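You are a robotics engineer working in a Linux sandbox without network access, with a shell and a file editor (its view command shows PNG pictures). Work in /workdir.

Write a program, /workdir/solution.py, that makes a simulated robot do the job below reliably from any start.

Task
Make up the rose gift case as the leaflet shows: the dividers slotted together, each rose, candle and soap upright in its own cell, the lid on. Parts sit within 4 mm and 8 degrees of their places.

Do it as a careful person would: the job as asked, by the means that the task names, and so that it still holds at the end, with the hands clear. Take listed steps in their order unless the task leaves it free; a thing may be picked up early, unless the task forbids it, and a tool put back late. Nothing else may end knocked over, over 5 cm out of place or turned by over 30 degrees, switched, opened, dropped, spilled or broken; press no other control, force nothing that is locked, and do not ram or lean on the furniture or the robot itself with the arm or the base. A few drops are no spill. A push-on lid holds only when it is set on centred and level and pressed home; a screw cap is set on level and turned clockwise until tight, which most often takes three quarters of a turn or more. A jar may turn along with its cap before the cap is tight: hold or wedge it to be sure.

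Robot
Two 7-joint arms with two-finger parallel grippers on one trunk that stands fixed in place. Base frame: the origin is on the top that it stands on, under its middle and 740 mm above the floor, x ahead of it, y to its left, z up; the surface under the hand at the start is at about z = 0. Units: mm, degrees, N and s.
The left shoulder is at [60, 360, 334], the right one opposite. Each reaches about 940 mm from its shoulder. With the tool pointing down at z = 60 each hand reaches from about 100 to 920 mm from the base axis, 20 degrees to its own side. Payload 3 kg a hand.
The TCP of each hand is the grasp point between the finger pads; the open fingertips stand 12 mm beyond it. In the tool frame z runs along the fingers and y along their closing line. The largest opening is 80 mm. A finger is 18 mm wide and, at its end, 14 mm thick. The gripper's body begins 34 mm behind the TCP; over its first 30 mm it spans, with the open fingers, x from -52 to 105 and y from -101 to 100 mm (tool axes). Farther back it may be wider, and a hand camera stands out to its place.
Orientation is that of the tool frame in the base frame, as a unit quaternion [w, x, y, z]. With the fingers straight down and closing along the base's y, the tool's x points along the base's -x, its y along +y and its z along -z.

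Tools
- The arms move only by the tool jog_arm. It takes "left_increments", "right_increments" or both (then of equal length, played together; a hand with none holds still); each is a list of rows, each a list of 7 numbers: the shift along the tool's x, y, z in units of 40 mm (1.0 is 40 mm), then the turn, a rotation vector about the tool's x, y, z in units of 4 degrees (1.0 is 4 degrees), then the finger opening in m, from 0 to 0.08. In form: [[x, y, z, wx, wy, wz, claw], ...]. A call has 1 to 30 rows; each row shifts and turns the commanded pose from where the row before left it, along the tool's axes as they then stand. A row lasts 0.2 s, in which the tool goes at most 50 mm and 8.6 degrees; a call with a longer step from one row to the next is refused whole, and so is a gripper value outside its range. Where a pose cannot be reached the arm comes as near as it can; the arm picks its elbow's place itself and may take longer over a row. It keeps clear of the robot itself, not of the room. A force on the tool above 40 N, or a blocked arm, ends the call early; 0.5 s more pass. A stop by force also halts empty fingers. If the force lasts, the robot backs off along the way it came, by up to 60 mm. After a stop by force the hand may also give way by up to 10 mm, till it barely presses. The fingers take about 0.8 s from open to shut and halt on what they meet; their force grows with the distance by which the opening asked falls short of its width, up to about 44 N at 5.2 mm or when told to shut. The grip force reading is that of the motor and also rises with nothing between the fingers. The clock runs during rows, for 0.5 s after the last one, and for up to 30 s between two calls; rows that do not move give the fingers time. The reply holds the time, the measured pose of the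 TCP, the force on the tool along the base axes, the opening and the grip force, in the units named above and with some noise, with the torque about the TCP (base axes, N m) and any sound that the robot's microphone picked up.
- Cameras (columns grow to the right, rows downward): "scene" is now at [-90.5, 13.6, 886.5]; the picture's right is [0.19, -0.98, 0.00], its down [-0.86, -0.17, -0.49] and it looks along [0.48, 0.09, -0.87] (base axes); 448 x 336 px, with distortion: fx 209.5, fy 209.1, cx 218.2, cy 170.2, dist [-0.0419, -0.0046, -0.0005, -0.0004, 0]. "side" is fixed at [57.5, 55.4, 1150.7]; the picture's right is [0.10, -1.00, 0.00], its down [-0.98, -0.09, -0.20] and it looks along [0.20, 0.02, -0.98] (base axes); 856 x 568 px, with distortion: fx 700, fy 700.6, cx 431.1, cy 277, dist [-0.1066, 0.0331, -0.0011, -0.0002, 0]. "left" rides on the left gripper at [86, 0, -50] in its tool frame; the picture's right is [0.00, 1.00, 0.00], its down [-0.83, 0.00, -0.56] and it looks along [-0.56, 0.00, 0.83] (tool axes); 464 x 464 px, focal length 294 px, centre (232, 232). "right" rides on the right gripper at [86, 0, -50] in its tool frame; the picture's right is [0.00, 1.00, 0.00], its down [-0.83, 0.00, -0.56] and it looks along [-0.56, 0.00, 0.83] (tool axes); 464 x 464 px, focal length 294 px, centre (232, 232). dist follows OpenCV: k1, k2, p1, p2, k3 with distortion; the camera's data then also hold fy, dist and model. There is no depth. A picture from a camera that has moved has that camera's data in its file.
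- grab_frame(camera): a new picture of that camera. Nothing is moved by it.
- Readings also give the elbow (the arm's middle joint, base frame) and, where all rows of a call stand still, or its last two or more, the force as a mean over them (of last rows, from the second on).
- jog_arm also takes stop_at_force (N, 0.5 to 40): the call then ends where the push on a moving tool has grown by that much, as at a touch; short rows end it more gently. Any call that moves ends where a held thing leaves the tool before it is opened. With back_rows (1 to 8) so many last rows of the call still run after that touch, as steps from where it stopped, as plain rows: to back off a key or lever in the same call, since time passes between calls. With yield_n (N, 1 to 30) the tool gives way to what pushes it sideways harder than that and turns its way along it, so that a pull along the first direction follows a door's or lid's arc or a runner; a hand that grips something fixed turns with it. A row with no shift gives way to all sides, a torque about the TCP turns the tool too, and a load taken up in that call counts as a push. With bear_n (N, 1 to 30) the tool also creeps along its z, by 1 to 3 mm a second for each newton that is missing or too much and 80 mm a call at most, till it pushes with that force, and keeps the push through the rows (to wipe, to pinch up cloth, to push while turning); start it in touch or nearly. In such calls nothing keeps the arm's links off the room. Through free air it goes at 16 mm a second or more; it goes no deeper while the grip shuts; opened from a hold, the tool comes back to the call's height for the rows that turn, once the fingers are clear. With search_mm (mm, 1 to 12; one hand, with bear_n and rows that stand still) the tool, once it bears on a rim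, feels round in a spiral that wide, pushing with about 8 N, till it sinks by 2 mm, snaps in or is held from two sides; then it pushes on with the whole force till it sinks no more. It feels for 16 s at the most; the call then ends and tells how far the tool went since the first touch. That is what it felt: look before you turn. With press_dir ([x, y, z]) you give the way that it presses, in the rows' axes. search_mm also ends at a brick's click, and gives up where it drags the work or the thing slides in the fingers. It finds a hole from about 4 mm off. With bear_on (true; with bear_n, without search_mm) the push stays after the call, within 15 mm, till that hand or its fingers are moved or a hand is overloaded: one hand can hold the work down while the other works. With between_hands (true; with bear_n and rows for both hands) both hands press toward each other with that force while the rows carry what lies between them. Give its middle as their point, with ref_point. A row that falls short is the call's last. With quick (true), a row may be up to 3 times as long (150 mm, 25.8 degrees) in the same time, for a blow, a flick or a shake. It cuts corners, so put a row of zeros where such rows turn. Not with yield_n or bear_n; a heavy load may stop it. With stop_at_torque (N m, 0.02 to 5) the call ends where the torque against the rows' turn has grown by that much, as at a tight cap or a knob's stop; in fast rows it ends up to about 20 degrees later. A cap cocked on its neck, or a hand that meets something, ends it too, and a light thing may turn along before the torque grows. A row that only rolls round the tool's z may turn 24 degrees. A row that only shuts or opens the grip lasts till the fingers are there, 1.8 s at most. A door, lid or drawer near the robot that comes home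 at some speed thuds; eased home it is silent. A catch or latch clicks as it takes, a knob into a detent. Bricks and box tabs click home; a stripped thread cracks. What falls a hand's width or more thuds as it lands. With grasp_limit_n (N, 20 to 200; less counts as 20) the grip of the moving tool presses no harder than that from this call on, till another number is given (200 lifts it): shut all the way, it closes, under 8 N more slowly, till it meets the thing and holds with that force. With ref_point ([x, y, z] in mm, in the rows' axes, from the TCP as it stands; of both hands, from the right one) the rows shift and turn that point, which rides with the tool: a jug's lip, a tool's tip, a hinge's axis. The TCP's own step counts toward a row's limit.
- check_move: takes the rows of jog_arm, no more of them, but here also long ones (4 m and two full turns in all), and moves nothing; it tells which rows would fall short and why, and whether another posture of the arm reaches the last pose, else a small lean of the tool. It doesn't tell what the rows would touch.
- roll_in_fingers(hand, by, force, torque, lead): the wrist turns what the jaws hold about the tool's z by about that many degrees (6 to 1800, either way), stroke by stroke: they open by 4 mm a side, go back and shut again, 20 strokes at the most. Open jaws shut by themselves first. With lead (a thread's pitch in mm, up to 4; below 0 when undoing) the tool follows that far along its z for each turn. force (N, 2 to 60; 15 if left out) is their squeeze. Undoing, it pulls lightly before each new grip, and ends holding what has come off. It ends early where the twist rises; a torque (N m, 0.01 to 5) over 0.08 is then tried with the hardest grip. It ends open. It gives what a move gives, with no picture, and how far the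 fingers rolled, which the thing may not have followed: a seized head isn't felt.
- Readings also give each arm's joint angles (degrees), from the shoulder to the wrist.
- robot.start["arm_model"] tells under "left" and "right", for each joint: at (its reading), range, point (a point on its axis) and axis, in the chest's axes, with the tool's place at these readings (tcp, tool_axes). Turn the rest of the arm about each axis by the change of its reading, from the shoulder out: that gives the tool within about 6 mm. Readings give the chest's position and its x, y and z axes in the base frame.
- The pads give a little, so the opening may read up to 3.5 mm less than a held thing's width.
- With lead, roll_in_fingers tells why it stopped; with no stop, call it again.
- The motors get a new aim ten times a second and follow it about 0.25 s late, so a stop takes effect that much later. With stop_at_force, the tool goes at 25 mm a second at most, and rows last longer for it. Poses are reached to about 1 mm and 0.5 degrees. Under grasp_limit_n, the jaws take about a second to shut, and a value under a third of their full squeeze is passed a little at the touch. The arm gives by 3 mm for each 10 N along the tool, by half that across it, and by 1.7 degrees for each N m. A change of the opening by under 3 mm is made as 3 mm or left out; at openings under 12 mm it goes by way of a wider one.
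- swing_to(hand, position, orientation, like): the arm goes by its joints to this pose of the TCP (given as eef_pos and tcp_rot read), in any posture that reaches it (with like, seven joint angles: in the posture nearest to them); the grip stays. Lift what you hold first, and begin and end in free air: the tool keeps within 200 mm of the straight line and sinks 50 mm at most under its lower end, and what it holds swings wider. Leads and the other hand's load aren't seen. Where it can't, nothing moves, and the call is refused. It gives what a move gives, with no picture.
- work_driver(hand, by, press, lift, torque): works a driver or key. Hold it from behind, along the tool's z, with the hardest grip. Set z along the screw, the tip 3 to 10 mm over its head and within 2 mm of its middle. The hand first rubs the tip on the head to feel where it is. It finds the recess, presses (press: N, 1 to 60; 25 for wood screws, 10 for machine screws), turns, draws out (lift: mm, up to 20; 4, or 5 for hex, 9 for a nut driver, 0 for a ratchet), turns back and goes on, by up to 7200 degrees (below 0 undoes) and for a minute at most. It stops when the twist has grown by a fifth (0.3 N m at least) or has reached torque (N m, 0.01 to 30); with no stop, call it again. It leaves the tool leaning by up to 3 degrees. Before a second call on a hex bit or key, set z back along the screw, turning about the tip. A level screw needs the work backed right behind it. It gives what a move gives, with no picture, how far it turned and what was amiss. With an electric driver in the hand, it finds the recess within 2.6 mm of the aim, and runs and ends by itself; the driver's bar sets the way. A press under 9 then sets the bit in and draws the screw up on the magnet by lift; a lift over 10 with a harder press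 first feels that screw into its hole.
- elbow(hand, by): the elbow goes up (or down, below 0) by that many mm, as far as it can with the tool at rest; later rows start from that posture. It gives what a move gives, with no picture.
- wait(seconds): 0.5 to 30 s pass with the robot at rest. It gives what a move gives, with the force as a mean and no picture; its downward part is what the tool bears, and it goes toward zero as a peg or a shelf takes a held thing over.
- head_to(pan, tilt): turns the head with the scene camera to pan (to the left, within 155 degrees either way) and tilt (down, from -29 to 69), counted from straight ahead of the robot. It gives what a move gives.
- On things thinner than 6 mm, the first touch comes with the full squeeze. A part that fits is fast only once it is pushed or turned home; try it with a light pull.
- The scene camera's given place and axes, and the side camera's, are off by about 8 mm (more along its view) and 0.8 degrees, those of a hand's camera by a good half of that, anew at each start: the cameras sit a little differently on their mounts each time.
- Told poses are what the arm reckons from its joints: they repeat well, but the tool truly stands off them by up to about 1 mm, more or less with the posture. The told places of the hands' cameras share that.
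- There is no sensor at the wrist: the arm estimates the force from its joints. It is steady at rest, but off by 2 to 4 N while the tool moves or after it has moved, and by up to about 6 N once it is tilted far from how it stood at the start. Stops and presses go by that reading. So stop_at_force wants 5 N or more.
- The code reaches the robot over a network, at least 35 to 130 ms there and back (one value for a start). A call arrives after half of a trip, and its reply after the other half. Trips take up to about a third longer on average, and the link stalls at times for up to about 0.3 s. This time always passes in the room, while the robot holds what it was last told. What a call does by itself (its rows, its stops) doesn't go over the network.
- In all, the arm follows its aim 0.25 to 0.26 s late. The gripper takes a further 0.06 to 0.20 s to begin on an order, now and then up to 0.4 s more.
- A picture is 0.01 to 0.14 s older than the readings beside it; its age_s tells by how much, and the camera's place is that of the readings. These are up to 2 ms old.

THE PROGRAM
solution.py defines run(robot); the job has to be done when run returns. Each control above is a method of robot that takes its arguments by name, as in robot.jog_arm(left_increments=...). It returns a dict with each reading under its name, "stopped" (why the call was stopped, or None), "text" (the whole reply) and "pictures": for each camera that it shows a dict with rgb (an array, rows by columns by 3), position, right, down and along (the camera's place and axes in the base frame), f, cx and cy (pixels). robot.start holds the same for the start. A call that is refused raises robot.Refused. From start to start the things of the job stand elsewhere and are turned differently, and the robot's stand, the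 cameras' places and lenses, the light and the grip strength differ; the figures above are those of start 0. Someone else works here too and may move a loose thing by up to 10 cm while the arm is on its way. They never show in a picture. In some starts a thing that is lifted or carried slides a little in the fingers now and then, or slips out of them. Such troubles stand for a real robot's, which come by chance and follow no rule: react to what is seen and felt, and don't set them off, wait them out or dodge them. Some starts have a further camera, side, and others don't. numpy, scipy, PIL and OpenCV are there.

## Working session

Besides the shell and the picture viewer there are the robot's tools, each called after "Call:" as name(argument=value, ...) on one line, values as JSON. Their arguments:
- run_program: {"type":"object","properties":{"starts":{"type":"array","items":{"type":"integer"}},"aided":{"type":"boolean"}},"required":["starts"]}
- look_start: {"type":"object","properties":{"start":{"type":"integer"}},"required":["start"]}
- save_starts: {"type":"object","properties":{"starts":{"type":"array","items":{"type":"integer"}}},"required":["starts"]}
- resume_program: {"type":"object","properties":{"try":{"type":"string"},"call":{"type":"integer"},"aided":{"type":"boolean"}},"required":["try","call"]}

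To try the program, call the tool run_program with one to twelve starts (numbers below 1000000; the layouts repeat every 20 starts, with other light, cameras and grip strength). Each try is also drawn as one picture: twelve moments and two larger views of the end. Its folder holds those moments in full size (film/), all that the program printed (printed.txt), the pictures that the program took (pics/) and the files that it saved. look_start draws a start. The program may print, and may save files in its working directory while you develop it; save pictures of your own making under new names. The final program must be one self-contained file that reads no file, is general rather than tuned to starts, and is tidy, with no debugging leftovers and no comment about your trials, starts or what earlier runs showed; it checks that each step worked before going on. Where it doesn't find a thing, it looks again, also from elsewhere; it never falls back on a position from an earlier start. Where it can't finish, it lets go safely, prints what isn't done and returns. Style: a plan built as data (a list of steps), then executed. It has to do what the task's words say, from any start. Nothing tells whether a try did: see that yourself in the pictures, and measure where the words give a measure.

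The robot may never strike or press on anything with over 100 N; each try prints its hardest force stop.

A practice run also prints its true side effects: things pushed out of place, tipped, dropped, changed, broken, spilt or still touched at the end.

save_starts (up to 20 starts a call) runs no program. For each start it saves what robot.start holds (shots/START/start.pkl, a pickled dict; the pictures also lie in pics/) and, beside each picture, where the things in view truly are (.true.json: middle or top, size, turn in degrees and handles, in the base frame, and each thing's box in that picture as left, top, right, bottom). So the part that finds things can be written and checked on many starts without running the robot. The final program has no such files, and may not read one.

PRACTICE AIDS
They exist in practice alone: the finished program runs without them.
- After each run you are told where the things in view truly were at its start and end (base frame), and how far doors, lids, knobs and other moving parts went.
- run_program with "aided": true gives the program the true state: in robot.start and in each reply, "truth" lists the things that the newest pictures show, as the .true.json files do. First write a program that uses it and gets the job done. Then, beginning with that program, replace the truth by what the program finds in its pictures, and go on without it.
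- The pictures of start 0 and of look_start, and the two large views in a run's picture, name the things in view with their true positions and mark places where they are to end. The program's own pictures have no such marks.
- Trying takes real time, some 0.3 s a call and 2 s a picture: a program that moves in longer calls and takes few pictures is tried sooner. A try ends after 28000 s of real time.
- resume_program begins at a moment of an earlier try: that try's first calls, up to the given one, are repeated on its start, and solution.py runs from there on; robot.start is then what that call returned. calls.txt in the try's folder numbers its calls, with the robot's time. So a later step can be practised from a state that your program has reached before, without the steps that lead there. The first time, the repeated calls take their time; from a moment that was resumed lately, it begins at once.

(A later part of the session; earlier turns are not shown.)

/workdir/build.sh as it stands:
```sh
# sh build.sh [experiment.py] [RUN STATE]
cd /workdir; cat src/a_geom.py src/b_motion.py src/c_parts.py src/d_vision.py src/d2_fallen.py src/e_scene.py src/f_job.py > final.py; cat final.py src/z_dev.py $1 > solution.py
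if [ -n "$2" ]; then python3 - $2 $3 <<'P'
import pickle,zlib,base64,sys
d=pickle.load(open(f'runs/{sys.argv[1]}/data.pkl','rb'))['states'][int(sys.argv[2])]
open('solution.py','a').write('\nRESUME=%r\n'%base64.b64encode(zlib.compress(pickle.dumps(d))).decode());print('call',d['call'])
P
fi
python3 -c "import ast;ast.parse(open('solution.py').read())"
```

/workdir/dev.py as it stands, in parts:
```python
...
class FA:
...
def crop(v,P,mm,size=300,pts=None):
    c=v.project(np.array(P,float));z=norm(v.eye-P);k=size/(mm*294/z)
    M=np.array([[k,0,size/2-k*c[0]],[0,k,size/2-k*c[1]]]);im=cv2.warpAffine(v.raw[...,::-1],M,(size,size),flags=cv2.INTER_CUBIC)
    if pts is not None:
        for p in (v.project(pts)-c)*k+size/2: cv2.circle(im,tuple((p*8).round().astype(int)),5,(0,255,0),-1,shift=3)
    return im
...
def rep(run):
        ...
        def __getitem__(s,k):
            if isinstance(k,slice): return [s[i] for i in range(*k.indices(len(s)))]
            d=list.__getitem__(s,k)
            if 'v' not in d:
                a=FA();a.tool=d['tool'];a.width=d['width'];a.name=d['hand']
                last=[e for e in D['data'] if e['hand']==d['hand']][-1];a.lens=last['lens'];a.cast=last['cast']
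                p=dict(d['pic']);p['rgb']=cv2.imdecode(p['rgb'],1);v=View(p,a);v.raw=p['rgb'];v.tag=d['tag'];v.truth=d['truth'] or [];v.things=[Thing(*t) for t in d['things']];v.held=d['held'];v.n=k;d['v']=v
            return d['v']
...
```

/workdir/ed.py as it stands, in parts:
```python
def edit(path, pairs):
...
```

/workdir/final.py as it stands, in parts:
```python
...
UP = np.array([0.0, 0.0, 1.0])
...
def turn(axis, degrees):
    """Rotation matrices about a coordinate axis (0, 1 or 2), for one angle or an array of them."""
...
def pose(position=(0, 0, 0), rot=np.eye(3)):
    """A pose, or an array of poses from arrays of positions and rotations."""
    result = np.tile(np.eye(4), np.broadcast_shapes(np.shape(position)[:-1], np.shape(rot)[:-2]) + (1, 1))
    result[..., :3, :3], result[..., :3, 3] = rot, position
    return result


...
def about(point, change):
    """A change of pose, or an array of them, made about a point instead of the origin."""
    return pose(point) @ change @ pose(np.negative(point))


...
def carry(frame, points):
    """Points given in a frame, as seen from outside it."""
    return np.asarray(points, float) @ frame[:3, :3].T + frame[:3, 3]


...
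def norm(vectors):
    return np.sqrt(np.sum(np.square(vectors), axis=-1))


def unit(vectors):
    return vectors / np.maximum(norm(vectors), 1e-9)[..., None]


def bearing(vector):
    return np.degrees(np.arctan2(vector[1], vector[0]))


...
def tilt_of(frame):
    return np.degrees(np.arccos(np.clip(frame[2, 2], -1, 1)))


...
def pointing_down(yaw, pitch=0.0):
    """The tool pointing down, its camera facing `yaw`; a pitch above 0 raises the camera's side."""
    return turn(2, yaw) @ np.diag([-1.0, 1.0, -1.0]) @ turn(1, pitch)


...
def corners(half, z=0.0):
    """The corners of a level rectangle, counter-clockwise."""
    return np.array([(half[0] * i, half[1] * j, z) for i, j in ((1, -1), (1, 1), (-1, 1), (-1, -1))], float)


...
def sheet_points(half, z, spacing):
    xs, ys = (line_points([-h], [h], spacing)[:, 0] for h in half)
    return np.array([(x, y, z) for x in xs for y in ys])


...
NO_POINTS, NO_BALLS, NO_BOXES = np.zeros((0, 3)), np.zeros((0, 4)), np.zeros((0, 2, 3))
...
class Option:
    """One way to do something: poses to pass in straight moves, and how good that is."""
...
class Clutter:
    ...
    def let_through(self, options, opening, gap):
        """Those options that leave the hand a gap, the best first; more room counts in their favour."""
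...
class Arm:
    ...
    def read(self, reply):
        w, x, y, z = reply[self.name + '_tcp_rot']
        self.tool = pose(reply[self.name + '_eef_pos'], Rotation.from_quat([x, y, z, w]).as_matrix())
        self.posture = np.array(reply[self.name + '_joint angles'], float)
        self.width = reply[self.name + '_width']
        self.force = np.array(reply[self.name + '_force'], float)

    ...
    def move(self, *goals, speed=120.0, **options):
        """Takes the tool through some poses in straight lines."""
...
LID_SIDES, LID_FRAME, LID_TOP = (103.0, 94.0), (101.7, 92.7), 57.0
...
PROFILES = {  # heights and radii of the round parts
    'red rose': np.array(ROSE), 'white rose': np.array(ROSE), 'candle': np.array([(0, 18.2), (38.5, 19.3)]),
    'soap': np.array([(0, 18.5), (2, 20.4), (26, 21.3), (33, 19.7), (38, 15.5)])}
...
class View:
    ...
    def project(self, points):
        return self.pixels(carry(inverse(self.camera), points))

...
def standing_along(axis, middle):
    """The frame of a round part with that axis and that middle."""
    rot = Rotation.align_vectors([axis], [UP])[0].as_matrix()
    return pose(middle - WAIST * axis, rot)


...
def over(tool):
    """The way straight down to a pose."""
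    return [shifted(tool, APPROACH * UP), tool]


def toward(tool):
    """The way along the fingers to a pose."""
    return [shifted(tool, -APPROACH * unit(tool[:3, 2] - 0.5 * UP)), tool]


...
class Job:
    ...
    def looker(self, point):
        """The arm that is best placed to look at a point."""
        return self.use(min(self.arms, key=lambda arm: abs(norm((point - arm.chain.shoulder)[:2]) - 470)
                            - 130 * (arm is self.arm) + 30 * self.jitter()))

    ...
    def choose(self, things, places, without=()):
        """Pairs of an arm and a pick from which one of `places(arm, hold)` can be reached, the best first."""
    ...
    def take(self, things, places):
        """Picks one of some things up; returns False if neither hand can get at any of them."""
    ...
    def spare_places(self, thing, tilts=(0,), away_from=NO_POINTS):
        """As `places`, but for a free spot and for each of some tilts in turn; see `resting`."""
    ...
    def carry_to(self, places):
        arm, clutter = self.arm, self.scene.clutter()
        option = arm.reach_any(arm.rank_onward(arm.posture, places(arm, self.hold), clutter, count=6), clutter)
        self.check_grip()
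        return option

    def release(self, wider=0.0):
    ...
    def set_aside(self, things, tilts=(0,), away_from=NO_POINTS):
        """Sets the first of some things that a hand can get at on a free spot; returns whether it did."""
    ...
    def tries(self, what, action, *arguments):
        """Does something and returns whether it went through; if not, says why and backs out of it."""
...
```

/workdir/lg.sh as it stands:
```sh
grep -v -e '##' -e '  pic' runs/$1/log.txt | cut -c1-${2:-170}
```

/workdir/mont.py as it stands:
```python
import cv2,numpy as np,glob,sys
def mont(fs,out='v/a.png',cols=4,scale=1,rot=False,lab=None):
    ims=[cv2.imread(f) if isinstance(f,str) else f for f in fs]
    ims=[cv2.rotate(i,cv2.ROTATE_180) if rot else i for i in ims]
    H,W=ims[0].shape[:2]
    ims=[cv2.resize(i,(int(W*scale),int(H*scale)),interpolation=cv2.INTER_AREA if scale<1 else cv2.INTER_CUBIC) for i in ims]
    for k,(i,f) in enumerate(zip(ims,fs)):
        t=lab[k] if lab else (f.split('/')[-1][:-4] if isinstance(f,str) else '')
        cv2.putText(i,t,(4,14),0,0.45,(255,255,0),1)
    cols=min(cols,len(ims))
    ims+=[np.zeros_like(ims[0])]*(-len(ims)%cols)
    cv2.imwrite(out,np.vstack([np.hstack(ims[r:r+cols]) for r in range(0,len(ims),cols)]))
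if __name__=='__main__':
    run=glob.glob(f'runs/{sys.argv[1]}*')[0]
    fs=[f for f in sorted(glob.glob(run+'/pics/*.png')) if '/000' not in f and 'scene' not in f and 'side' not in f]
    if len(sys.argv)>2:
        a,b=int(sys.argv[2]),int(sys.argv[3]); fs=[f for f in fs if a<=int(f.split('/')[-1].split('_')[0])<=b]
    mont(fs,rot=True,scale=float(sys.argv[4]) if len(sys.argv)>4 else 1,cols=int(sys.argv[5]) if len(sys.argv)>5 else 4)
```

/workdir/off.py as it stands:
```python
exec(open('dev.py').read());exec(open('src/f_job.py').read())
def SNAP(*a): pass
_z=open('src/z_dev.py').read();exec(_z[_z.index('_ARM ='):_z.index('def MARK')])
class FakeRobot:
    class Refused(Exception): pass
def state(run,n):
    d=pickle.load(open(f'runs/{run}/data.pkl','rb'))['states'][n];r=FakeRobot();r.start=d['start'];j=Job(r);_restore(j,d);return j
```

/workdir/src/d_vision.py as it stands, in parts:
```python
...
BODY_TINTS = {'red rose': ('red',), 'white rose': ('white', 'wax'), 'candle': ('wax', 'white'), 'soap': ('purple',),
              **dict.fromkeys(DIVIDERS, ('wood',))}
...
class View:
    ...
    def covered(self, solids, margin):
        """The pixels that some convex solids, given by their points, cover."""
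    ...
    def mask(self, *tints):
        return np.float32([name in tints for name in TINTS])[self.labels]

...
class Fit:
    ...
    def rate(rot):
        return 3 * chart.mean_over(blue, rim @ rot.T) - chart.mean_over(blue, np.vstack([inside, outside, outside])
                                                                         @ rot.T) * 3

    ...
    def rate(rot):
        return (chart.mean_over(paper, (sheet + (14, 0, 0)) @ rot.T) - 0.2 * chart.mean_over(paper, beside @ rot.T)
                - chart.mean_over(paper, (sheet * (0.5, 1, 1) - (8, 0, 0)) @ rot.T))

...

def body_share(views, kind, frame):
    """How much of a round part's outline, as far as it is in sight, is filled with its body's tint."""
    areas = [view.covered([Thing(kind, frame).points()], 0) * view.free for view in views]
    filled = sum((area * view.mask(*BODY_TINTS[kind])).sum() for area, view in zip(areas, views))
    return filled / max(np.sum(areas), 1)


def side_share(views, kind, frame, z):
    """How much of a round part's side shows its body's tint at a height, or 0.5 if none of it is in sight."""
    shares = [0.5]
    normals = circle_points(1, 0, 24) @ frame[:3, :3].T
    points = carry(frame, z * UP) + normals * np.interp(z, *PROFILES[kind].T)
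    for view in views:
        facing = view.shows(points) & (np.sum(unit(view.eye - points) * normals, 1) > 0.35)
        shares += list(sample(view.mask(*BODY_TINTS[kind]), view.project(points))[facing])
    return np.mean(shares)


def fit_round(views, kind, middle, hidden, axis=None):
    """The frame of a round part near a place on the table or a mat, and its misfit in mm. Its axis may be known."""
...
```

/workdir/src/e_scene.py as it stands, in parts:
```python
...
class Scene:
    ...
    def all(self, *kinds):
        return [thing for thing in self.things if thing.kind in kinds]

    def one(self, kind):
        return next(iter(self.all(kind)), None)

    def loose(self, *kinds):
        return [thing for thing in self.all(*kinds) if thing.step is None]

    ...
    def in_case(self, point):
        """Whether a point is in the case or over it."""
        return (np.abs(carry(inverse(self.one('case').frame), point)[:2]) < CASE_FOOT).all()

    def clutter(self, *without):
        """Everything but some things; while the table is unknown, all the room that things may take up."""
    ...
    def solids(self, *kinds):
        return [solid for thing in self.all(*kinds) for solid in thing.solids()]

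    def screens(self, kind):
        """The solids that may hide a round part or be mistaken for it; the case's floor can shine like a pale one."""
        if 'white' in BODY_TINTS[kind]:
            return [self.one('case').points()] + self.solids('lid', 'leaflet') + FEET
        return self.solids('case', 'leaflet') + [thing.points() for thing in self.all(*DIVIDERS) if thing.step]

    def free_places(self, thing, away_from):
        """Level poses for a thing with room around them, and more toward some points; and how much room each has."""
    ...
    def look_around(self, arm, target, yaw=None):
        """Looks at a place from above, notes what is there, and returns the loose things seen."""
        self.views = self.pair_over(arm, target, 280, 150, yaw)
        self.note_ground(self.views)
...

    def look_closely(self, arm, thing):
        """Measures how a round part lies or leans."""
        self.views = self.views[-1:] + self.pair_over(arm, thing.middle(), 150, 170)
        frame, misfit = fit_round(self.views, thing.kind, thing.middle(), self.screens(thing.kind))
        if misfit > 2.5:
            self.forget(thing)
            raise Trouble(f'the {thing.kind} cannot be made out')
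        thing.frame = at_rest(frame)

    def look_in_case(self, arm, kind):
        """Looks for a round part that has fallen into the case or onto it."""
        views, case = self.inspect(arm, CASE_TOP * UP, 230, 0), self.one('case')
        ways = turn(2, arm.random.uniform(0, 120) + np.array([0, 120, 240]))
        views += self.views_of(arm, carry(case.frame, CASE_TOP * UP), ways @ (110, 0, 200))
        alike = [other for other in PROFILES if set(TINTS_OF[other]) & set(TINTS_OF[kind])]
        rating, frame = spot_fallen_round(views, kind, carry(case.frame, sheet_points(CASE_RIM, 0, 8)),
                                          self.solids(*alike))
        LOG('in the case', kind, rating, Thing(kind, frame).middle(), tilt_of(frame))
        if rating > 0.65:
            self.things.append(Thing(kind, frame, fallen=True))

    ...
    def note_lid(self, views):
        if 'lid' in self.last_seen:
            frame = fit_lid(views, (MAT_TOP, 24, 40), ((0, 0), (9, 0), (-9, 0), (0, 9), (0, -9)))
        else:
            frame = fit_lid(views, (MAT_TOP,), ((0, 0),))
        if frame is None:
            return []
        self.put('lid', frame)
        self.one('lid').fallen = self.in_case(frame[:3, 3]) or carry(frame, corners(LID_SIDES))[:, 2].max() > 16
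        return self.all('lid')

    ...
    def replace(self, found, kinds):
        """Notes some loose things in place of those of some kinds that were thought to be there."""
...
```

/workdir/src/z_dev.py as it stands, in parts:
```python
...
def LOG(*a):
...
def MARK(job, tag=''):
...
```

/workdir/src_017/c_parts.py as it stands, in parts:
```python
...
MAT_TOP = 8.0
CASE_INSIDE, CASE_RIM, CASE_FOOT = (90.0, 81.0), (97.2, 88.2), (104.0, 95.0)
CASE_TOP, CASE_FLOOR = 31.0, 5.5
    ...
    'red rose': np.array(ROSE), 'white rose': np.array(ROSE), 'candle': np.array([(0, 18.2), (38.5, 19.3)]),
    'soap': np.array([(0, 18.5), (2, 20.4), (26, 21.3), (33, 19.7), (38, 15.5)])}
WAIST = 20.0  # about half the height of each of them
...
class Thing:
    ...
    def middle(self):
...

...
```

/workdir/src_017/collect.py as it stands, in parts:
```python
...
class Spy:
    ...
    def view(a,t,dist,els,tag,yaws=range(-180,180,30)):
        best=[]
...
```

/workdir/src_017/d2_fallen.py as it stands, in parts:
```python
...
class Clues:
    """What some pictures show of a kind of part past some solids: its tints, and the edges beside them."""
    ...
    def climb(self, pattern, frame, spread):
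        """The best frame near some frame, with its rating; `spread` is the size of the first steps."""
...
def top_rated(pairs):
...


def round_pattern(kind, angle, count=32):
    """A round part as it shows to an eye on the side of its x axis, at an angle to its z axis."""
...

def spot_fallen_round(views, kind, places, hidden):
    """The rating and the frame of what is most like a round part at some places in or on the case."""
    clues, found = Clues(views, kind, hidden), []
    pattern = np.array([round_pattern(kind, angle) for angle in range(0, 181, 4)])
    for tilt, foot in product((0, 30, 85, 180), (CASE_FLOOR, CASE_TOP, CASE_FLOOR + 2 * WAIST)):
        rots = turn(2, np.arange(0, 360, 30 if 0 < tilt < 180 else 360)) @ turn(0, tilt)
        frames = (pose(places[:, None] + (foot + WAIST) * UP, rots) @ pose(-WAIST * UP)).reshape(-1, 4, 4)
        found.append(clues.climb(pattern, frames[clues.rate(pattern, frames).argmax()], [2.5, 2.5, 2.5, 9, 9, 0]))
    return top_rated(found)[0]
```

```bash
cd /workdir; cp -r src src_019; cat > e1.py <<'E'
exec(open('ed.py').read())
edit('src/c_parts.py',[("'soap': np.array([(0, 18.5), (2, 20.4), (26, 21.3), (33, 19.7), (38, 15.5)])}","'soap': np.array([(0, 18.8), (3, 20.0), (10, 20.7), (27, 21.0), (32.5, 20.4), (36.5, 18.0)])}")])
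edit('src/d_vision.py',[(('def body_share(','def side_share('),'''def body_share(views, kind, frame):
    """How much of a round part's outline in sight, or of its well lit top, is filled with its body's tint."""
    points, shares = Thing(kind, frame).points(), []
    for part in (points, points[points[:, 2] > points[:, 2].max() - 9]):
        areas = [view.covered([part], 0) * view.free for view in views]
        filled = sum((area * view.mask(*BODY_TINTS[kind])).sum() for area, view in zip(areas, views))
        shares.append(filled / max(np.sum(areas), 1))
    return max(shares)


''')])
edit('src/d2_fallen.py',[(('def spot_fallen_round(',None),'''def spot_fallen_round(views, kind, layers, hidden):
    """The rating and the frame of what is most like a round part with its middle in one of some layers of points."""
    clues, found = Clues(views, kind, hidden), []
    pattern = np.array([round_pattern(kind, angle) for angle in range(0, 181, 4)])
    for tilt, places in product((0, 30, 85, 180), layers):
        rots = turn(2, np.arange(0, 360, 30 if 0 < tilt < 180 else 360)) @ turn(0, tilt)
        frames = (pose(places[:, None], rots) @ pose(-WAIST * UP)).reshape(-1, 4, 4)
        found.append(clues.climb(pattern, frames[clues.rate(pattern, frames).argmax()], [2.5, 2.5, 2.5, 9, 9, 0]))
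    return top_rated(found)[0]
''')])
edit('src/e_scene.py',[('''        frame, misfit = fit_round(self.views, thing.kind, thing.middle(), self.screens(thing.kind))
        if misfit > 2.5:
''','''        layers = [thing.middle() * (1, 1, 0) + sheet_points((8, 8), z + WAIST, 4) for z in (0, MAT_TOP)]
        rating, frame = spot_fallen_round(self.views, thing.kind, layers, self.screens(thing.kind))
        LOG('close rating', rating)
        if rating < 0.6:
'''),('''        rating, frame = spot_fallen_round(views, kind, carry(case.frame, sheet_points(CASE_RIM, 0, 8)),
                                          self.solids(*alike))
''','''        layers = [carry(case.frame, sheet_points(CASE_RIM, z + WAIST, 8))
                  for z in (CASE_FLOOR, CASE_TOP, CASE_FLOOR + 2 * WAIST)]
        rating, frame = spot_fallen_round(views, kind, layers, self.solids(*alike))
''')])
E
cat ed.py; python3 e1.py
cat > x/e.py <<'E'

_picks = picks_of
def _lean(thing):
    return [Option(0, toward(thing.frame @ h), thing, h) for h in (pose(24 * UP, pointing_down(r, p)) for r in range(0, 360, 15) for p in (45, -45))]
def _exp(job, kind, final, used):
    global picks_of
    sc = job.scene
    things = [t for t in sc.loose(kind) if tilt_of(t.frame) < 25 and all(norm(t.middle() - u) > 30 for u in used)]
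    spot = things[0].middle(); sc.look_around(job.looker(spot), spot)
    things = [t for t in sc.loose(kind) if tilt_of(t.frame) < 25 and all(norm(t.middle() - u) > 30 for u in used)]
    picks_of = _lean
    try: ok = job.set_aside(things, (90,))
    finally: picks_of = _picks
    if not ok: LOG('EXP no pick', kind); return
    for tilt in (90, 180):
        t = sc.things[-1]; f = t.frame.copy(); LOG('EXP', kind, tilt, t.middle(), f[:3, 2])
        sc.look_around(job.looker(t.middle()), t.middle())
        t = min(sc.loose(kind), key=lambda o: norm(o.middle() - t.middle())); LOG('EXP rough', t.kind, t.middle(), t.frame[:3, 2])
        sc.look_closely(job.arm, t); LOG('EXP close', t.middle(), t.frame[:3, 2])
        if t.frame[:3, 2] @ f[:3, 2] < 0: t.frame = t.frame @ about(18.5 * UP, pose(rot=turn(0, 180)))
        if tilt == final or not job.set_aside([t], (180,)): break
    used.append(t.middle())
_prep = Job.prepare
def prepare(self):
    _prep(self); used = []
    for kind, final in (('soap', 180), ('soap', 90), ('candle', 180), ('white rose', 180), ('red rose', 180)):
        self.tries('exp', _exp, self, kind, final, used); self.tries('exp', self.empty_hand)
    MARK(self, 'after exp')
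    raise SystemExit
Job.prepare = prepare
E
sh build.sh x/e.py
```

```text
def edit(path, pairs):
    s=open(path).read()
    for a,b in pairs:
        if isinstance(a,tuple):
            assert s.count(a[0])==1,(path,a[0],s.count(a[0]))
            i=s.index(a[0]);j=s.index(a[1],i) if a[1] else len(s);s=s[:i]+b+s[j:]
        else:
            assert s.count(a)==1,(path,a,s.count(a))
            s=s.replace(a,b)
    open(path,'w').write(s)
```

Call:
run_program(starts=[0,15], aided=true)

```text
start 0: the program ran to its end; ended at 115 s after 96 calls; force stops 0; side effects: none; picture: runs/020_start0/film.png
truly, at the start (base frame, mm): gift case middle [346.0, 92.0, 16.0], turned 98.0 degrees; long divider middle [228.0, 427.0, 21.0], turned -93.0 degrees; short divider middle [209.0, -179.0, 21.0], turned -96.0 degrees; long divider middle [268.0, 424.0, 21.0], turned -93.0 degrees; short divider middle [248.0, -184.0, 21.0], turned -96.0 degrees; votive candle middle [316.0, -112.0, 28.0], turned -96.0 degrees; votive candle middle [308.0, -190.0, 28.0], turned -96.0 degrees; rose bloom middle [285.0, -278.0, 29.0], turned -172.0 degrees; rose bloom middle [384.0, -99.0, 29.0], turned 162.0 degrees; rose bloom middle [410.0, -184.0, 29.0], turned 94.0 degrees; rose bloom middle [385.0, -310.0, 29.0], turned 15.0 degrees; round soap middle [457.0, -111.0, 27.0], turned -83.0 degrees; round soap middle [478.0, -176.0, 27.0], turned -25.0 degrees; rose bloom middle [510.0, -308.0, 18.0], turned 123.0 degrees; clear case lid middle [444.0, 492.0, 47.0], turned -118.0 degrees; gift case leaflet middle [635.0, 113.0, 133.0], turned -92.0 degrees
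truly, at the end (base frame, mm): gift case middle [346.0, 92.0, 16.0], turned 98.0 degrees; long divider middle [228.0, 427.0, 21.0], turned -93.0 degrees; short divider middle [209.0, -179.0, 21.0], turned -96.0 degrees; long divider middle [268.0, 424.0, 21.0], turned -93.0 degrees; short divider middle [248.0, -184.0, 21.0], turned -96.0 degrees; votive candle middle [316.0, -112.0, 28.0], turned -96.0 degrees; votive candle middle [308.0, -190.0, 28.0], turned -96.0 degrees; rose bloom middle [285.0, -278.0, 29.0], turned -172.0 degrees; rose bloom middle [384.0, -99.0, 29.0], turned 162.0 degrees; rose bloom middle [410.0, -184.0, 29.0], turned 94.0 degrees; rose bloom middle [385.0, -310.0, 29.0], turned 15.0 degrees; round soap middle [457.0, -111.0, 27.0], turned -83.0 degrees; round soap middle [478.0, -176.0, 27.0], turned -25.0 degrees; rose bloom middle [510.0, -308.0, 18.0], turned 123.0 degrees; clear case lid middle [444.0, 492.0, 47.0], turned -118.0 degrees; gift case trimmings board middle [338.0, -193.0, 9.0], turned -96.0 degrees
exp: list index out of range
^^^
  File "solution.py", line 2492, in run
    job.work()
    ~~~~~~~~^^
  File "solution.py", line 2474, in work
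    if not any(self.tries('first look', self.prepare) for _ in range(3)):
           ~~~^^^^^^^^^^^^^^^^^^^^^^^^^^^^^^^^^^^^^^^^^^^^^^^^^^^^^^^^^^
  File "solution.py", line 2474, in <genexpr>
    if not any(self.tries('first look', self.prepare) for _ in range(3)):
               ~~~~~~~~~~^^^^^^^^^^^^^^^^^^^^^^^^^^^^
  File "solution.py", line 2461, in tries
    action(*arguments)
    ~~~~~~^^^^^^^^^^^^
  File "solution.py", line 2599, in prepare
    raise SystemExit
SystemExit

start 15: the program ran to its end; ended at 122 s after 102 calls; force stops 0; side effects: none; picture: runs/020_start15/film.png
truly, at the start (base frame, mm): gift case middle [321.0, 4.0, 16.0], turned 5.0 degrees; long divider middle [199.0, 275.0, 21.0], turned -90.0 degrees; short divider middle [216.0, -359.0, 21.0], turned -91.0 degrees; long divider middle [239.0, 275.0, 21.0], turned -90.0 degrees; short divider middle [256.0, -360.0, 21.0], turned -91.0 degrees; votive candle middle [325.0, -246.0, 28.0], turned -121.0 degrees; votive candle middle [316.0, -361.0, 28.0], turned -91.0 degrees; rose bloom middle [325.0, -437.0, 29.0], turned 82.0 degrees; rose bloom middle [387.0, -254.0, 29.0], turned 14.0 degrees; rose bloom middle [389.0, -363.0, 29.0], turned -91.0 degrees; rose bloom middle [387.0, -441.0, 29.0], turned -91.0 degrees; round soap middle [470.0, -248.0, 27.0], turned -71.0 degrees; round soap middle [462.0, -364.0, 27.0], turned -91.0 degrees; rose bloom middle [460.0, -442.0, 29.0], turned -91.0 degrees; clear case lid middle [403.0, 359.0, 47.0], turned 151.0 degrees; gift case leaflet middle [622.0, -74.0, 133.0], turned -91.0 degrees
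truly, at the end (base frame, mm): gift case middle [321.0, 4.0, 16.0], turned 5.0 degrees; long divider middle [199.0, 275.0, 21.0], turned -90.0 degrees; short divider middle [216.0, -359.0, 21.0], turned -91.0 degrees; long divider middle [239.0, 275.0, 21.0], turned -90.0 degrees; short divider middle [256.0, -360.0, 21.0], turned -91.0 degrees; votive candle middle [325.0, -246.0, 28.0], turned -121.0 degrees; votive candle middle [316.0, -361.0, 28.0], turned -91.0 degrees; rose bloom middle [325.0, -437.0, 29.0], turned 82.0 degrees; rose bloom middle [387.0, -254.0, 29.0], turned 14.0 degrees; rose bloom middle [389.0, -363.0, 29.0], turned -91.0 degrees; rose bloom middle [387.0, -441.0, 29.0], turned -91.0 degrees; round soap middle [470.0, -248.0, 27.0], turned -71.0 degrees; round soap middle [462.0, -364.0, 27.0], turned -91.0 degrees; rose bloom middle [460.0, -442.0, 29.0], turned -91.0 degrees; clear case lid middle [403.0, 359.0, 47.0], turned 151.0 degrees; gift case leaflet middle [622.0, -74.0, 133.0], turned -91.0 degrees
^^^
  File "solution.py", line 2492, in run
    job.work()
    ~~~~~~~~^^
  File "solution.py", line 2474, in work
    if not any(self.tries('first look', self.prepare) for _ in range(3)):
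           ~~~^^^^^^^^^^^^^^^^^^^^^^^^^^^^^^^^^^^^^^^^^^^^^^^^^^^^^^^^^^
  File "solution.py", line 2474, in <genexpr>
    if not any(self.tries('first look', self.prepare) for _ in range(3)):
               ~~~~~~~~~~^^^^^^^^^^^^^^^^^^^^^^^^^^^^
  File "solution.py", line 2461, in tries
    action(*arguments)
    ~~~~~~^^^^^^^^^^^^
  File "solution.py", line 2599, in prepare
    raise SystemExit
SystemExit
```

```bash
cd /workdir; sh lg.sh 020_start0 200 | grep -v -e '^case' -e '^divider'| head -60;  sh lg.sh 020_start15 200 | head -40
```

```text
pads [-0.  -1.1  0.2 -0.6] [1.]
pads [ 0.4  1.2 -0.2  0.3] [1.]
lid [441.3 489.    7.7] 2.75 431 609
[-655.  785.] [('case', 347.0, 93.0, 0.0, 0), ('leaflet', 538.0, 120.0, 0.0, 0), ('lid', 441.0, 489.0, 8.0, 3), ('long divider', 268.0, 424.0, 21.0, 0), ('long divider', 228.0, 425.0, 21.0, 0), ('shor
choose 0 []
choose 5 []
EXP no pick soap
choose 0 []
choose 5 []
EXP no pick soap
choose 0 []
choose 4 []
EXP no pick candle
TROUBLE list index out of range Traceback (most recent call last):
  File "solution.py", line 2461, in tries
    action(*arguments)
    ~~~~~~^^^^^^^^^^^^
  File "solution.py", line 2579, in _exp
    spot = things[0].middle(); sc.look_around(job.looker(spot), spot)
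           ~~~~~~^^^
IndexError: list index out of range

choose 2 []
choose 13 []
choose 1 []
choose 6 []
EXP no pick red rose
  state 0 call 96 after exp
Traceback (most recent call last):
  File "solution.py", line 2563, in run
    try: MAIN(spy)
         ~~~~^^^^^
  File "solution.py", line 2492, in run
    job.work()
    ~~~~~~~~^^
  File "solution.py", line 2474, in work
    if not any(self.tries('first look', self.prepare) for _ in range(3)):
           ~~~^^^^^^^^^^^^^^^^^^^^^^^^^^^^^^^^^^^^^^^^^^^^^^^^^^^^^^^^^^
  File "solution.py", line 2474, in <genexpr>
    if not any(self.tries('first look', self.prepare) for _ in range(3)):
               ~~~~~~~~~~^^^^^^^^^^^^^^^^^^^^^^^^^^^^
  File "solution.py", line 2461, in tries
    action(*arguments)
    ~~~~~~^^^^^^^^^^^^
  File "solution.py", line 2599, in prepare
    raise SystemExit
SystemExit

cpu 36.73
pads [-0.8  0.1 -0.3 -0.1] [1.]
pads [0.5 0.5 0.1 0.7] [1.]
lid [401.5 356.5   4.5] 3.8 624 843
[-790.  720.] [('case', 322.0, 4.0, 0.0, 0), ('leaflet', 526.0, -68.0, 0.0, 0), ('lid', 401.0, 357.0, 5.0, 4), ('long divider', 239.0, 275.0, 21.0, 0), ('long divider', 199.0, 275.0, 21.0, 0), ('short
choose 1 []
choose 0 []
EXP no pick soap
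choose 1 []
choose 0 []
EXP no pick soap
choose 2 []
choose 6 []
EXP no pick candle
choose 7 []
EXP no pick white rose
choose 3 []
choose 0 []
choose 0 []
choose 0 []
EXP no pick red rose
  state 0 call 102 after exp
Traceback (most recent call last):
  File "solution.py", line 2563, in run
    try: MAIN(spy)
         ~~~~^^^^^
  File "solution.py", line 2492, in run
    job.work()
    ~~~~~~~~^^
  File "solution.py", line 2474, in work
    if not any(self.tries('first look', self.prepare) for _ in range(3)):
           ~~~^^^^^^^^^^^^^^^^^^^^^^^^^^^^^^^^^^^^^^^^^^^^^^^^^^^^^^^^^^
  File "solution.py", line 2474, in <genexpr>
    if not any(self.tries('first look', self.prepare) for _ in range(3)):
               ~~~~~~~~~~^^^^^^^^^^^^^^^^^^^^^^^^^^^^
  File "solution.py", line 2461, in tries
    action(*arguments)
    ~~~~~~^^^^^^^^^^^^
  File "solution.py", line 2599, in prepare
    raise SystemExit
SystemExit
```

```bash
cd /workdir; sed -i 's/pose(24 \* UP, pointing_down(r, p)) for r in range(0, 360, 15) for p in (45, -45)/pose(27 * UP, pointing_down(r, p)) for r in range(0, 360, 15) for p in (55, 60, 65, -25, -30, -35)/' x/e.py; cat > t46.py <<'E'
exec(open('off.py').read())
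def LOG(*a): print(*a)
_x=open('x/e.py').read();exec(_x[:_x.index('def _exp')])
j=state('020_start0',0);picks_of=_lean
for kind in ('soap','candle','red rose'):
  for t in j.scene.loose(kind):
    print(kind,t.middle());j.choose([t],j.spare_places(t,(90,)))
E
python3 t46.py
```

```text
soap [ 476.56 -176.31   28.  ]
choose 33 [('r', 65), ('r', 36), ('r', -24), ('l', -56)]
soap [ 458.05 -110.35   28.  ]
choose 17 [('r', 51), ('l', -15)]
candle [ 308.77 -188.98   28.  ]
choose 10 []
candle [ 316.72 -111.4    28.  ]
choose 17 []
red rose [384.54 -98.91  28.  ]
choose 22 []
red rose [ 385.44 -310.6    28.  ]
choose 54 [('r', 69), ('r', 26)]
red rose [ 410.69 -184.46   28.  ]
choose 16 []
red rose [ 284.97 -277.43   28.  ]
choose 38 []
```

```bash
cd /workdir; python3 - <<'E'
s=open('x/e.py').read()
a=s.index("    picks_of = _lean\n");b=s.index("    for tilt in (90, 180):")
s=s[:a]+'''    t = things[0]; fr, rooms = sc.free_places(t, NO_POINTS); cl = sc.clutter(t)
    def places(arm, hold):
        o = [Option(0.3 * rooms[k] - 0.04 * abs(norm(fr[k, :2, 3] - arm.chain.shoulder[:2]) - 450), over(fr[k] @ pose(22 * UP, turn(2, s)) @ about(WAIST * UP, pose(rot=turn(1, -58))) @ pose(rot=turn(2, -bearing(-hold[:3, 0]))) @ hold))
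             for k in np.argsort(-rooms)[:60] for s in range(0, 360, 45)]
        return cl.let_through(o, 60, 6)
    if not job.take(things, places): LOG('EXP no pick', kind); return
    job.arm.move(job.carry_to(places).way[1]); t = job.release(8); job.robot.wait(seconds=2)
    t.frame = standing_along(unit(t.frame[:3, 2] * (1, 1, 0)), t.middle() * (1, 1, 0) + WAIST * UP)
'''+s[b:]
s=s.replace("raise SystemExit","self.work = self.to_do = list").replace("t = min(sc.loose(kind), key","t = min(sc.loose(*PROFILES), key")
open('x/e.py','w').write(s)
exec(open('ed.py').read())
edit('src/e_scene.py',[('''        self.one('lid').fallen = self.in_case(frame[:3, 3]) or carry(frame, corners(LID_SIDES))[:, 2].max() > 16
''','''        self.one('lid').fallen = missed and (self.in_case(frame[:3, 3])
                                             or carry(frame, corners(LID_SIDES))[:, 2].max() > 16)
'''),('''        if 'lid' in self.last_seen:
''','''        missed = 'lid' in self.last_seen
        if missed:
''')])
E
sh build.sh x/e.py
```

```text
(no output)
```

Call:
run_program(starts=[0,15], aided=true)

```text
start 0: the program ran to its end; ended at 161 s after 97 calls; force stops 0; side effects: none; picture: runs/021_start0/film.png
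truly, at the start (base frame, mm): gift case middle [346.0, 92.0, 16.0], turned 98.0 degrees; long divider middle [228.0, 427.0, 21.0], turned -93.0 degrees; short divider middle [209.0, -179.0, 21.0], turned -96.0 degrees; long divider middle [268.0, 424.0, 21.0], turned -93.0 degrees; short divider middle [248.0, -184.0, 21.0], turned -96.0 degrees; votive candle middle [316.0, -112.0, 28.0], turned -96.0 degrees; votive candle middle [308.0, -190.0, 28.0], turned -96.0 degrees; rose bloom middle [285.0, -278.0, 29.0], turned -172.0 degrees; rose bloom middle [384.0, -99.0, 29.0], turned 162.0 degrees; rose bloom middle [410.0, -184.0, 29.0], turned 94.0 degrees; rose bloom middle [385.0, -310.0, 29.0], turned 15.0 degrees; round soap middle [457.0, -111.0, 27.0], turned -83.0 degrees; round soap middle [478.0, -176.0, 27.0], turned -25.0 degrees; rose bloom middle [510.0, -308.0, 18.0], turned 123.0 degrees; clear case lid middle [444.0, 492.0, 47.0], turned -118.0 degrees; gift case leaflet middle [635.0, 113.0, 133.0], turned -92.0 degrees
truly, at the end (base frame, mm): gift case middle [346.0, 92.0, 16.0], turned 98.0 degrees; long divider middle [228.0, 427.0, 21.0], turned -93.0 degrees; short divider middle [209.0, -179.0, 21.0], turned -96.0 degrees; long divider middle [268.0, 424.0, 21.0], turned -93.0 degrees; short divider middle [248.0, -184.0, 21.0], turned -96.0 degrees; votive candle middle [316.0, -112.0, 28.0], turned -96.0 degrees; votive candle middle [308.0, -190.0, 28.0], turned -96.0 degrees; rose bloom middle [285.0, -278.0, 29.0], turned -172.0 degrees; rose bloom middle [384.0, -99.0, 29.0], turned 162.0 degrees; rose bloom middle [410.0, -184.0, 29.0], turned 94.0 degrees; rose bloom middle [385.0, -310.0, 29.0], turned 15.0 degrees;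 round soap middle [457.0, -111.0, 27.0], turned -83.0 degrees; round soap middle [478.0, -176.0, 27.0], turned -25.0 degrees; rose bloom middle [510.0, -308.0, 18.0], turned 123.0 degrees; clear case lid middle [444.0, 492.0, 47.0], turned -118.0 degrees
exp: list index out of range
The gift case is made up.

start 15: the program ran to its end; ended at 199 s after 101 calls; force stops 0; side effects: none; picture: runs/021_start15/film.png
truly, at the start (base frame, mm): gift case middle [321.0, 4.0, 16.0], turned 5.0 degrees; long divider middle [199.0, 275.0, 21.0], turned -90.0 degrees; short divider middle [216.0, -359.0, 21.0], turned -91.0 degrees; long divider middle [239.0, 275.0, 21.0], turned -90.0 degrees; short divider middle [256.0, -360.0, 21.0], turned -91.0 degrees; votive candle middle [325.0, -246.0, 28.0], turned -121.0 degrees; votive candle middle [316.0, -361.0, 28.0], turned -91.0 degrees; rose bloom middle [325.0, -437.0, 29.0], turned 82.0 degrees; rose bloom middle [387.0, -254.0, 29.0], turned 14.0 degrees; rose bloom middle [389.0, -363.0, 29.0], turned -91.0 degrees; rose bloom middle [387.0, -441.0, 29.0], turned -91.0 degrees; round soap middle [470.0, -248.0, 27.0], turned -71.0 degrees; round soap middle [462.0, -364.0, 27.0], turned -91.0 degrees; rose bloom middle [460.0, -442.0, 29.0], turned -91.0 degrees; clear case lid middle [403.0, 359.0, 47.0], turned 151.0 degrees; gift case leaflet middle [622.0, -74.0, 133.0], turned -91.0 degrees
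truly, at the end (base frame, mm): gift case middle [321.0, 4.0, 16.0], turned 5.0 degrees; long divider middle [199.0, 275.0, 21.0], turned -90.0 degrees; short divider middle [216.0, -359.0, 21.0], turned -91.0 degrees; long divider middle [239.0, 275.0, 21.0], turned -90.0 degrees; short divider middle [256.0, -360.0, 21.0], turned -91.0 degrees; votive candle middle [325.0, -246.0, 28.0], turned -121.0 degrees; votive candle middle [316.0, -361.0, 28.0], turned -91.0 degrees; rose bloom middle [325.0, -437.0, 29.0], turned 82.0 degrees; rose bloom middle [387.0, -254.0, 29.0], turned 14.0 degrees; rose bloom middle [389.0, -363.0, 29.0], turned -91.0 degrees; rose bloom middle [387.0, -441.0, 29.0], turned -91.0 degrees; round soap middle [470.0, -248.0, 27.0], turned -71.0 degrees; round soap middle [462.0, -364.0, 27.0], turned -91.0 degrees; rose bloom middle [460.0, -442.0, 29.0], turned -91.0 degrees; clear case lid middle [403.0, 359.0, 47.0], turned 151.0 degrees
The gift case is made up.
```

```bash
cd /workdir; sh lg.sh 021_start15 200 | tail -n +5| head -20; cat > t46.py <<'E'
exec(open('off.py').read())
def LOG(*a): print(*a)
job=state('020_start0',0);sc=job.scene
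t=sc.loose('soap')[0];fr, rooms = sc.free_places(t, NO_POINTS); cl = sc.clutter(t);print(len(fr),rooms.max())
for sign in (58,-58):
  def places(arm, hold):
    o = [Option(0.3 * rooms[k] - 0.04 * abs(norm(fr[k, :2, 3] - arm.chain.shoulder[:2]) - 450), over(fr[k] @ pose(22 * UP, turn(2, s)) @ about(WAIST * UP, pose(rot=turn(1, sign))) @ pose(rot=turn(2, -bearing(-hold[:3, 0]))) @ hold))
         for k in np.argsort(-rooms)[:60] for s in range(0, 360, 45)]
    r=cl.let_through(o, 60, 6);print(len(r),end=' ');return r
  job.choose([t],places)
E
python3 t46.py
```

```text
choose 108 []
EXP no pick soap
choose 108 []
EXP no pick soap
choose 144 []
EXP no pick candle
choose 72 []
EXP no pick white rose
choose 264 []
EXP no pick red rose
  state 0 call 100 after exp
cpu 104.63
113 130.0
205 205 205 205 205 205 choose 72 [('r', 140), ('r', 134), ('r', 136), ('l', 65), ('l', 89), ('l', 95)]
0 0 0 0 0 0 0 0 0 0 0 0 0 0 0 0 0 0 0 0 0 0 0 0 0 0 0 0 0 0 0 0 0 0 0 0 0 0 0 0 choose 72 []
```

```bash
cd /workdir; sed -i 's/turn(1, -58)/turn(1, 58)/' x/e.py; sh build.sh x/e.py
```

```text
(no output)
```

Call:
run_program(starts=[0,15], aided=true)

```text
start 0: the program ran to its end; ended at 283 s after 188 calls; force stops 0; side effects: none; picture: runs/022_start0/film.png
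truly, at the start (base frame, mm): gift case middle [346.0, 92.0, 16.0], turned 98.0 degrees; long divider middle [228.0, 427.0, 21.0], turned -93.0 degrees; short divider middle [209.0, -179.0, 21.0], turned -96.0 degrees; long divider middle [268.0, 424.0, 21.0], turned -93.0 degrees; short divider middle [248.0, -184.0, 21.0], turned -96.0 degrees; votive candle middle [316.0, -112.0, 28.0], turned -96.0 degrees; votive candle middle [308.0, -190.0, 28.0], turned -96.0 degrees; rose bloom middle [285.0, -278.0, 29.0], turned -172.0 degrees; rose bloom middle [384.0, -99.0, 29.0], turned 162.0 degrees; rose bloom middle [410.0, -184.0, 29.0], turned 94.0 degrees; rose bloom middle [385.0, -310.0, 29.0], turned 15.0 degrees; round soap middle [457.0, -111.0, 27.0], turned -83.0 degrees; round soap middle [478.0, -176.0, 27.0], turned -25.0 degrees; rose bloom middle [510.0, -308.0, 18.0], turned 123.0 degrees; clear case lid middle [444.0, 492.0, 47.0], turned -118.0 degrees; gift case leaflet middle [635.0, 113.0, 133.0], turned -92.0 degrees
truly, at the end (base frame, mm): gift case middle [346.0, 92.0, 16.0], turned 98.0 degrees; long divider middle [228.0, 427.0, 21.0], turned -93.0 degrees; short divider middle [209.0, -179.0, 21.0], turned -96.0 degrees; long divider middle [268.0, 424.0, 21.0], turned -93.0 degrees; short divider middle [248.0, -184.0, 21.0], turned -96.0 degrees; votive candle middle [495.0, -499.0, 19.0], turned 48.0 degrees; votive candle middle [308.0, -190.0, 28.0], turned -96.0 degrees; rose bloom middle [285.0, -278.0, 29.0], turned -172.0 degrees; rose bloom middle [392.0, -617.0, 18.0], turned -169.0 degrees; rose bloom middle [410.0, -184.0, 29.0], turned 94.0 degrees; rose bloom middle [385.0, -310.0, 29.0], turned 15.0 degrees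; round soap middle [458.0, -479.0, 20.0], turned 53.0 degrees; round soap middle [476.0, -221.0, 27.0], turned 10.0 degrees; rose bloom middle [510.0, -308.0, 18.0], turned 123.0 degrees; clear case lid middle [444.0, 492.0, 47.0], turned -118.0 degrees
exp: the right arm stopped in row 22 (right hand): the held thing left the tool; the commanded pose is now the measured one
exp: the right arm stopped in row 5 (right hand): the held thing left the tool; the commanded pose is now the measured one
exp: list index out of range
The gift case is made up.

start 15: the program ran to its end; ended at 395 s after 244 calls; force stops 0; side effects: none; picture: runs/022_start15/film.png
truly, at the start (base frame, mm): gift case middle [321.0, 4.0, 16.0], turned 5.0 degrees; long divider middle [199.0, 275.0, 21.0], turned -90.0 degrees; short divider middle [216.0, -359.0, 21.0], turned -91.0 degrees; long divider middle [239.0, 275.0, 21.0], turned -90.0 degrees; short divider middle [256.0, -360.0, 21.0], turned -91.0 degrees; votive candle middle [325.0, -246.0, 28.0], turned -121.0 degrees; votive candle middle [316.0, -361.0, 28.0], turned -91.0 degrees; rose bloom middle [325.0, -437.0, 29.0], turned 82.0 degrees; rose bloom middle [387.0, -254.0, 29.0], turned 14.0 degrees; rose bloom middle [389.0, -363.0, 29.0], turned -91.0 degrees; rose bloom middle [387.0, -441.0, 29.0], turned -91.0 degrees; round soap middle [470.0, -248.0, 27.0], turned -71.0 degrees; round soap middle [462.0, -364.0, 27.0], turned -91.0 degrees; rose bloom middle [460.0, -442.0, 29.0], turned -91.0 degrees; clear case lid middle [403.0, 359.0, 47.0], turned 151.0 degrees; gift case leaflet middle [622.0, -74.0, 133.0], turned -91.0 degrees
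truly, at the end (base frame, mm): gift case middle [321.0, 4.0, 16.0], turned 5.0 degrees; long divider middle [199.0, 275.0, 21.0], turned -90.0 degrees; short divider middle [216.0, -359.0, 21.0], turned -91.0 degrees; long divider middle [239.0, 275.0, 21.0], turned -90.0 degrees; short divider middle [256.0, -360.0, 21.0], turned -91.0 degrees; votive candle middle [307.0, 624.0, 19.0], turned -131.0 degrees; votive candle middle [316.0, -361.0, 28.0], turned -91.0 degrees; rose bloom middle [325.0, -437.0, 29.0], turned 82.0 degrees; rose bloom middle [515.0, 615.0, 18.0], turned -3.0 degrees; rose bloom middle [389.0, -363.0, 29.0], turned -91.0 degrees; rose bloom middle [387.0, -441.0, 29.0], turned -91.0 degrees; round soap middle [470.0, -248.0, 27.0], turned -71.0 degrees; round soap middle [418.0, 610.0, 21.0], turned 43.0 degrees; rose bloom middle [428.0, -597.0, 18.0], turned 141.0 degrees; clear case lid middle [403.0, 359.0, 47.0], turned 151.0 degrees
exp: the soap is not where it was
The gift case is made up.
```

```bash
cd /workdir; sh lg.sh 022_start0 150 | tail -n +5;  sh lg.sh 022_start15 150 | tail -n +5
```

```text
choose 142 [('r', 134), ('r', 130), ('r', 134), ('l', 98), ('l', 97), ('l', 96)]
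hold right soap [ 456.9 -111.2   28. ] [ 0.  0. 39.] 180.0 165.0 [ 37.3  11.4  -4.9 143.7   2.3  25.   45.4]
round (array([-0.1,  0.7, -0.8]), np.float64(0.9241433430628101), np.float32(0.9890966))
gripped 39.9
TROUBLE the right arm stopped in row 22 (right hand): the held thing left the tool; the commanded pose is now the measured one 
choose 72 [('r', 138), ('r', 132), ('r', 129), ('l', 102), ('l', 67), ('l', 67)]
hold right soap [ 477.9 -175.8   28. ] [ 0.  0. 39.] 180.0 165.0 [ 23.4  10.    0.3 145.9  -0.1  24.1  38.9]
round (array([ 0.1,  0.3, -0.7]), np.float64(0.5294859735301971), np.float32(0.9925491))
gripped 40.1
TROUBLE the right arm stopped in row 5 (right hand): the held thing left the tool; the commanded pose is now the measured one 
choose 144 [('r', 118), ('r', 116), ('r', 118), ('l', 69), ('l', 92), ('l', 65)]
hold right candle [ 316.5 -111.7   28. ] [ 0.  0. 39.] 180.0 -165.0 [ 44.2  -2.2  -0.1 163.9  -0.   18.3  29.1]
round (array([-0. ,  0.4,  0.4]), np.float64(0.7226221017699931), np.float32(0.91293645))
gripped 37.0
EXP candle 90 [ 490.1 -500.6   20. ] [-0.7  0.7  0. ]
EXP rough candle [ 495.6 -498.    18.6] [-0.8  0.6  0. ]
close rating 0.96
EXP close [ 495.6 -498.1   17.8] [-0.8  0.6 -0. ]
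choose 17 []
TROUBLE list index out of range Traceback (most recent call last):
  File "solution.py", line 2463, in tries
    action(*arguments)
    ~~~~~~^^^^^^^^^^^^
  File "solution.py", line 2581, in _exp
    spot = things[0].middle(); sc.look_around(job.looker(spot), spot)
           ~~~~~~^^^
IndexError: list index out of range

choose 288 [('r', 143), ('r', 139), ('r', 139), ('l', 79), ('l', 78), ('l', 78)]
hold right red rose [384.6 -98.8  28. ] [ 0.  0. 39.] 180.0 -150.0 [ 38.5   5.3   0.3 153.2  -0.1  21.5   8.9]
round (array([ 0.3,  0.5, -0.5]), np.float64(1.222790864595188), np.float32(0.99415356))
gripped 39.3
EXP red rose 90 [ 388.8 -625.6   20. ] [0. 1. 0.]
EXP rough red rose [ 391.3 -618.    19.3] [0.1 1.  0.2]
close rating 1.08
EXP close [ 393.  -617.7   16.3] [0.  1.  0.2]
choose 24 []
  state 0 call 186 after exp
cpu 69.5
choose 108 [('r', 132), ('r', 134), ('r', 131), ('l', 127), ('l', 125), ('l', 121)]
hold right soap [ 461.1 -364.2   28. ] [ 0.  0. 39.] 180.0 165.0 [  0.1   3.4  -0.7 156.1   0.1  20.6  14.3]
round (array([-0.1,  0.5,  0.9]), np.float64(0.769819697214686), np.float32(0.0))
TROUBLE the soap is not where it was 
choose 107 [('r', 129), ('r', 124), ('r', 122), ('l', 130), ('l', 130), ('l', 129)]
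hold left soap [ 443.2 -312.6   28. ] [ 0.  0. 39.] 180.0 45.0 [ 54.9  58.2   9.   61.8  -8.8  60.6 -71. ]
round (array([-0.1, -0. ,  1.2]), np.float64(0.6350973117446452), np.float32(0.9918129))
gripped 39.4
EXP soap 90 [411.6 625.2  20. ] [ 0.7 -0.7  0. ]
EXP rough soap [418.1 609.4  21.2] [ 0.7 -0.7 -0.1]
close rating 0.85
EXP close [415.2 612.   21.4] [-0.7  0.7  0. ]
lid [ 284.6 -192.4    2.9] 8.77 60 502
choose 140 [('r', 60), ('r', 58), ('r', 58), ('l', 113), ('l', 112), ('l', 112)]
hold left candle [ 325.2 -245.8   28. ] [ 0.  0. 39.] 180.0 120.0 [ 62.4  36.1   4.3 101.4  -3.8  42.6   8.7]
round (array([-0.2,  0.1,  1.4]), np.float64(0.5527464119751642), np.float32(0.86555445))
gripped 37.1
EXP candle 90 [287.2 624.5  20. ] [ 0.7 -0.7  0. ]
EXP rough candle [305.9 625.1  21.4] [ 0.8 -0.6 -0.1]
close rating 0.82
EXP close [307.4 622.7  20.3] [ 0.8 -0.7  0. ]
choose 36 []
choose 72 [('r', 138), ('r', 139), ('r', 139)]
hold right white rose [ 460.5 -441.3   28. ] [ 0.  0. 39.] 180.0 105.0 [-12.3   4.3   0.8 154.7  -0.2  21.   63.6]
round (array([-0.2, -0.4, -0.2]), np.float64(0.9603415932911963), np.float32(0.99074316))
gripped 39.8
EXP white rose 90 [ 439.3 -599.5   20. ] [-1. -0.  0.]
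EXP rough white rose [ 428.5 -596.2   19.5] [-0.9  0.   0.3]
close rating 0.99
EXP close [ 427.9 -596.9   17. ] [-1.   0.   0.3]
choose 56 []
choose 264 [('r', 97), ('r', 96), ('r', 96), ('l', 111), ('l', 111), ('l', 109)]
hold left red rose [ 386.4 -254.2   28. ] [ 0.  0. 39.] 180.0 120.0 [59.1 41.4  3.5 91.8 -3.1 46.9  3.8]
round (array([0.1, 0.1, 0.5]), np.float64(0.9935385347411927), np.float32(0.9914414))
gripped 39.4
EXP red rose 90 [514.7 625.5  20. ] [ 0. -1.  0.]
EXP rough red rose [514.7 616.1  18.9] [-0.  -1.   0.2]
close rating 1.05
EXP close [514.4 615.6  18.8] [-0.1 -1.   0.3]
choose 53 []
  state 0 call 243 after exp
cpu 100.24
```

```bash
cd /workdir; cat > t47.py <<'E'
exec(open('dev.py').read())
ims=[]
for r in sys.argv[1:]:
  R=rep(r)
  for k in range(len(R)):
    d=list.__getitem__(R,k)
    if 'look_closely' in d['tag']:
        v=R[k];t=min([t for t in v.truth if t['name'] in('votive candle','round soap','rose bloom')],key=lambda t:norm(v.project(np.array(t['centre']))-(231,180)))
        print(r,k,t['name'],t['centre'],t['tilt'],t['yaw']);ims.append(crop(v,np.array(t['centre']),66,260))
mont(ims,cols=6)
E
python3 t47.py 022_start0 022_start15
```

```text
022_start0 27 votive candle [495.0, -499.0, 19.0] 90 48.0
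022_start0 28 votive candle [495.0, -499.0, 19.0] 90 48.0
022_start0 34 rose bloom [392.0, -617.0, 18.0] 78 -169.0
022_start0 35 rose bloom [392.0, -617.0, 18.0] 78 -169.0
022_start15 24 round soap [418.0, 610.0, 21.0] 90 43.0
022_start15 25 round soap [418.0, 610.0, 21.0] 90 43.0
022_start15 31 votive candle [307.0, 624.0, 19.0] 90 -131.0
022_start15 32 votive candle [307.0, 624.0, 19.0] 90 -131.0
022_start15 38 rose bloom [428.0, -597.0, 18.0] 78 141.0
022_start15 39 rose bloom [428.0, -597.0, 18.0] 78 141.0
022_start15 45 rose bloom [515.0, 615.0, 18.0] 78 -3.0
022_start15 46 rose bloom [515.0, 615.0, 18.0] 78 -3.0
```

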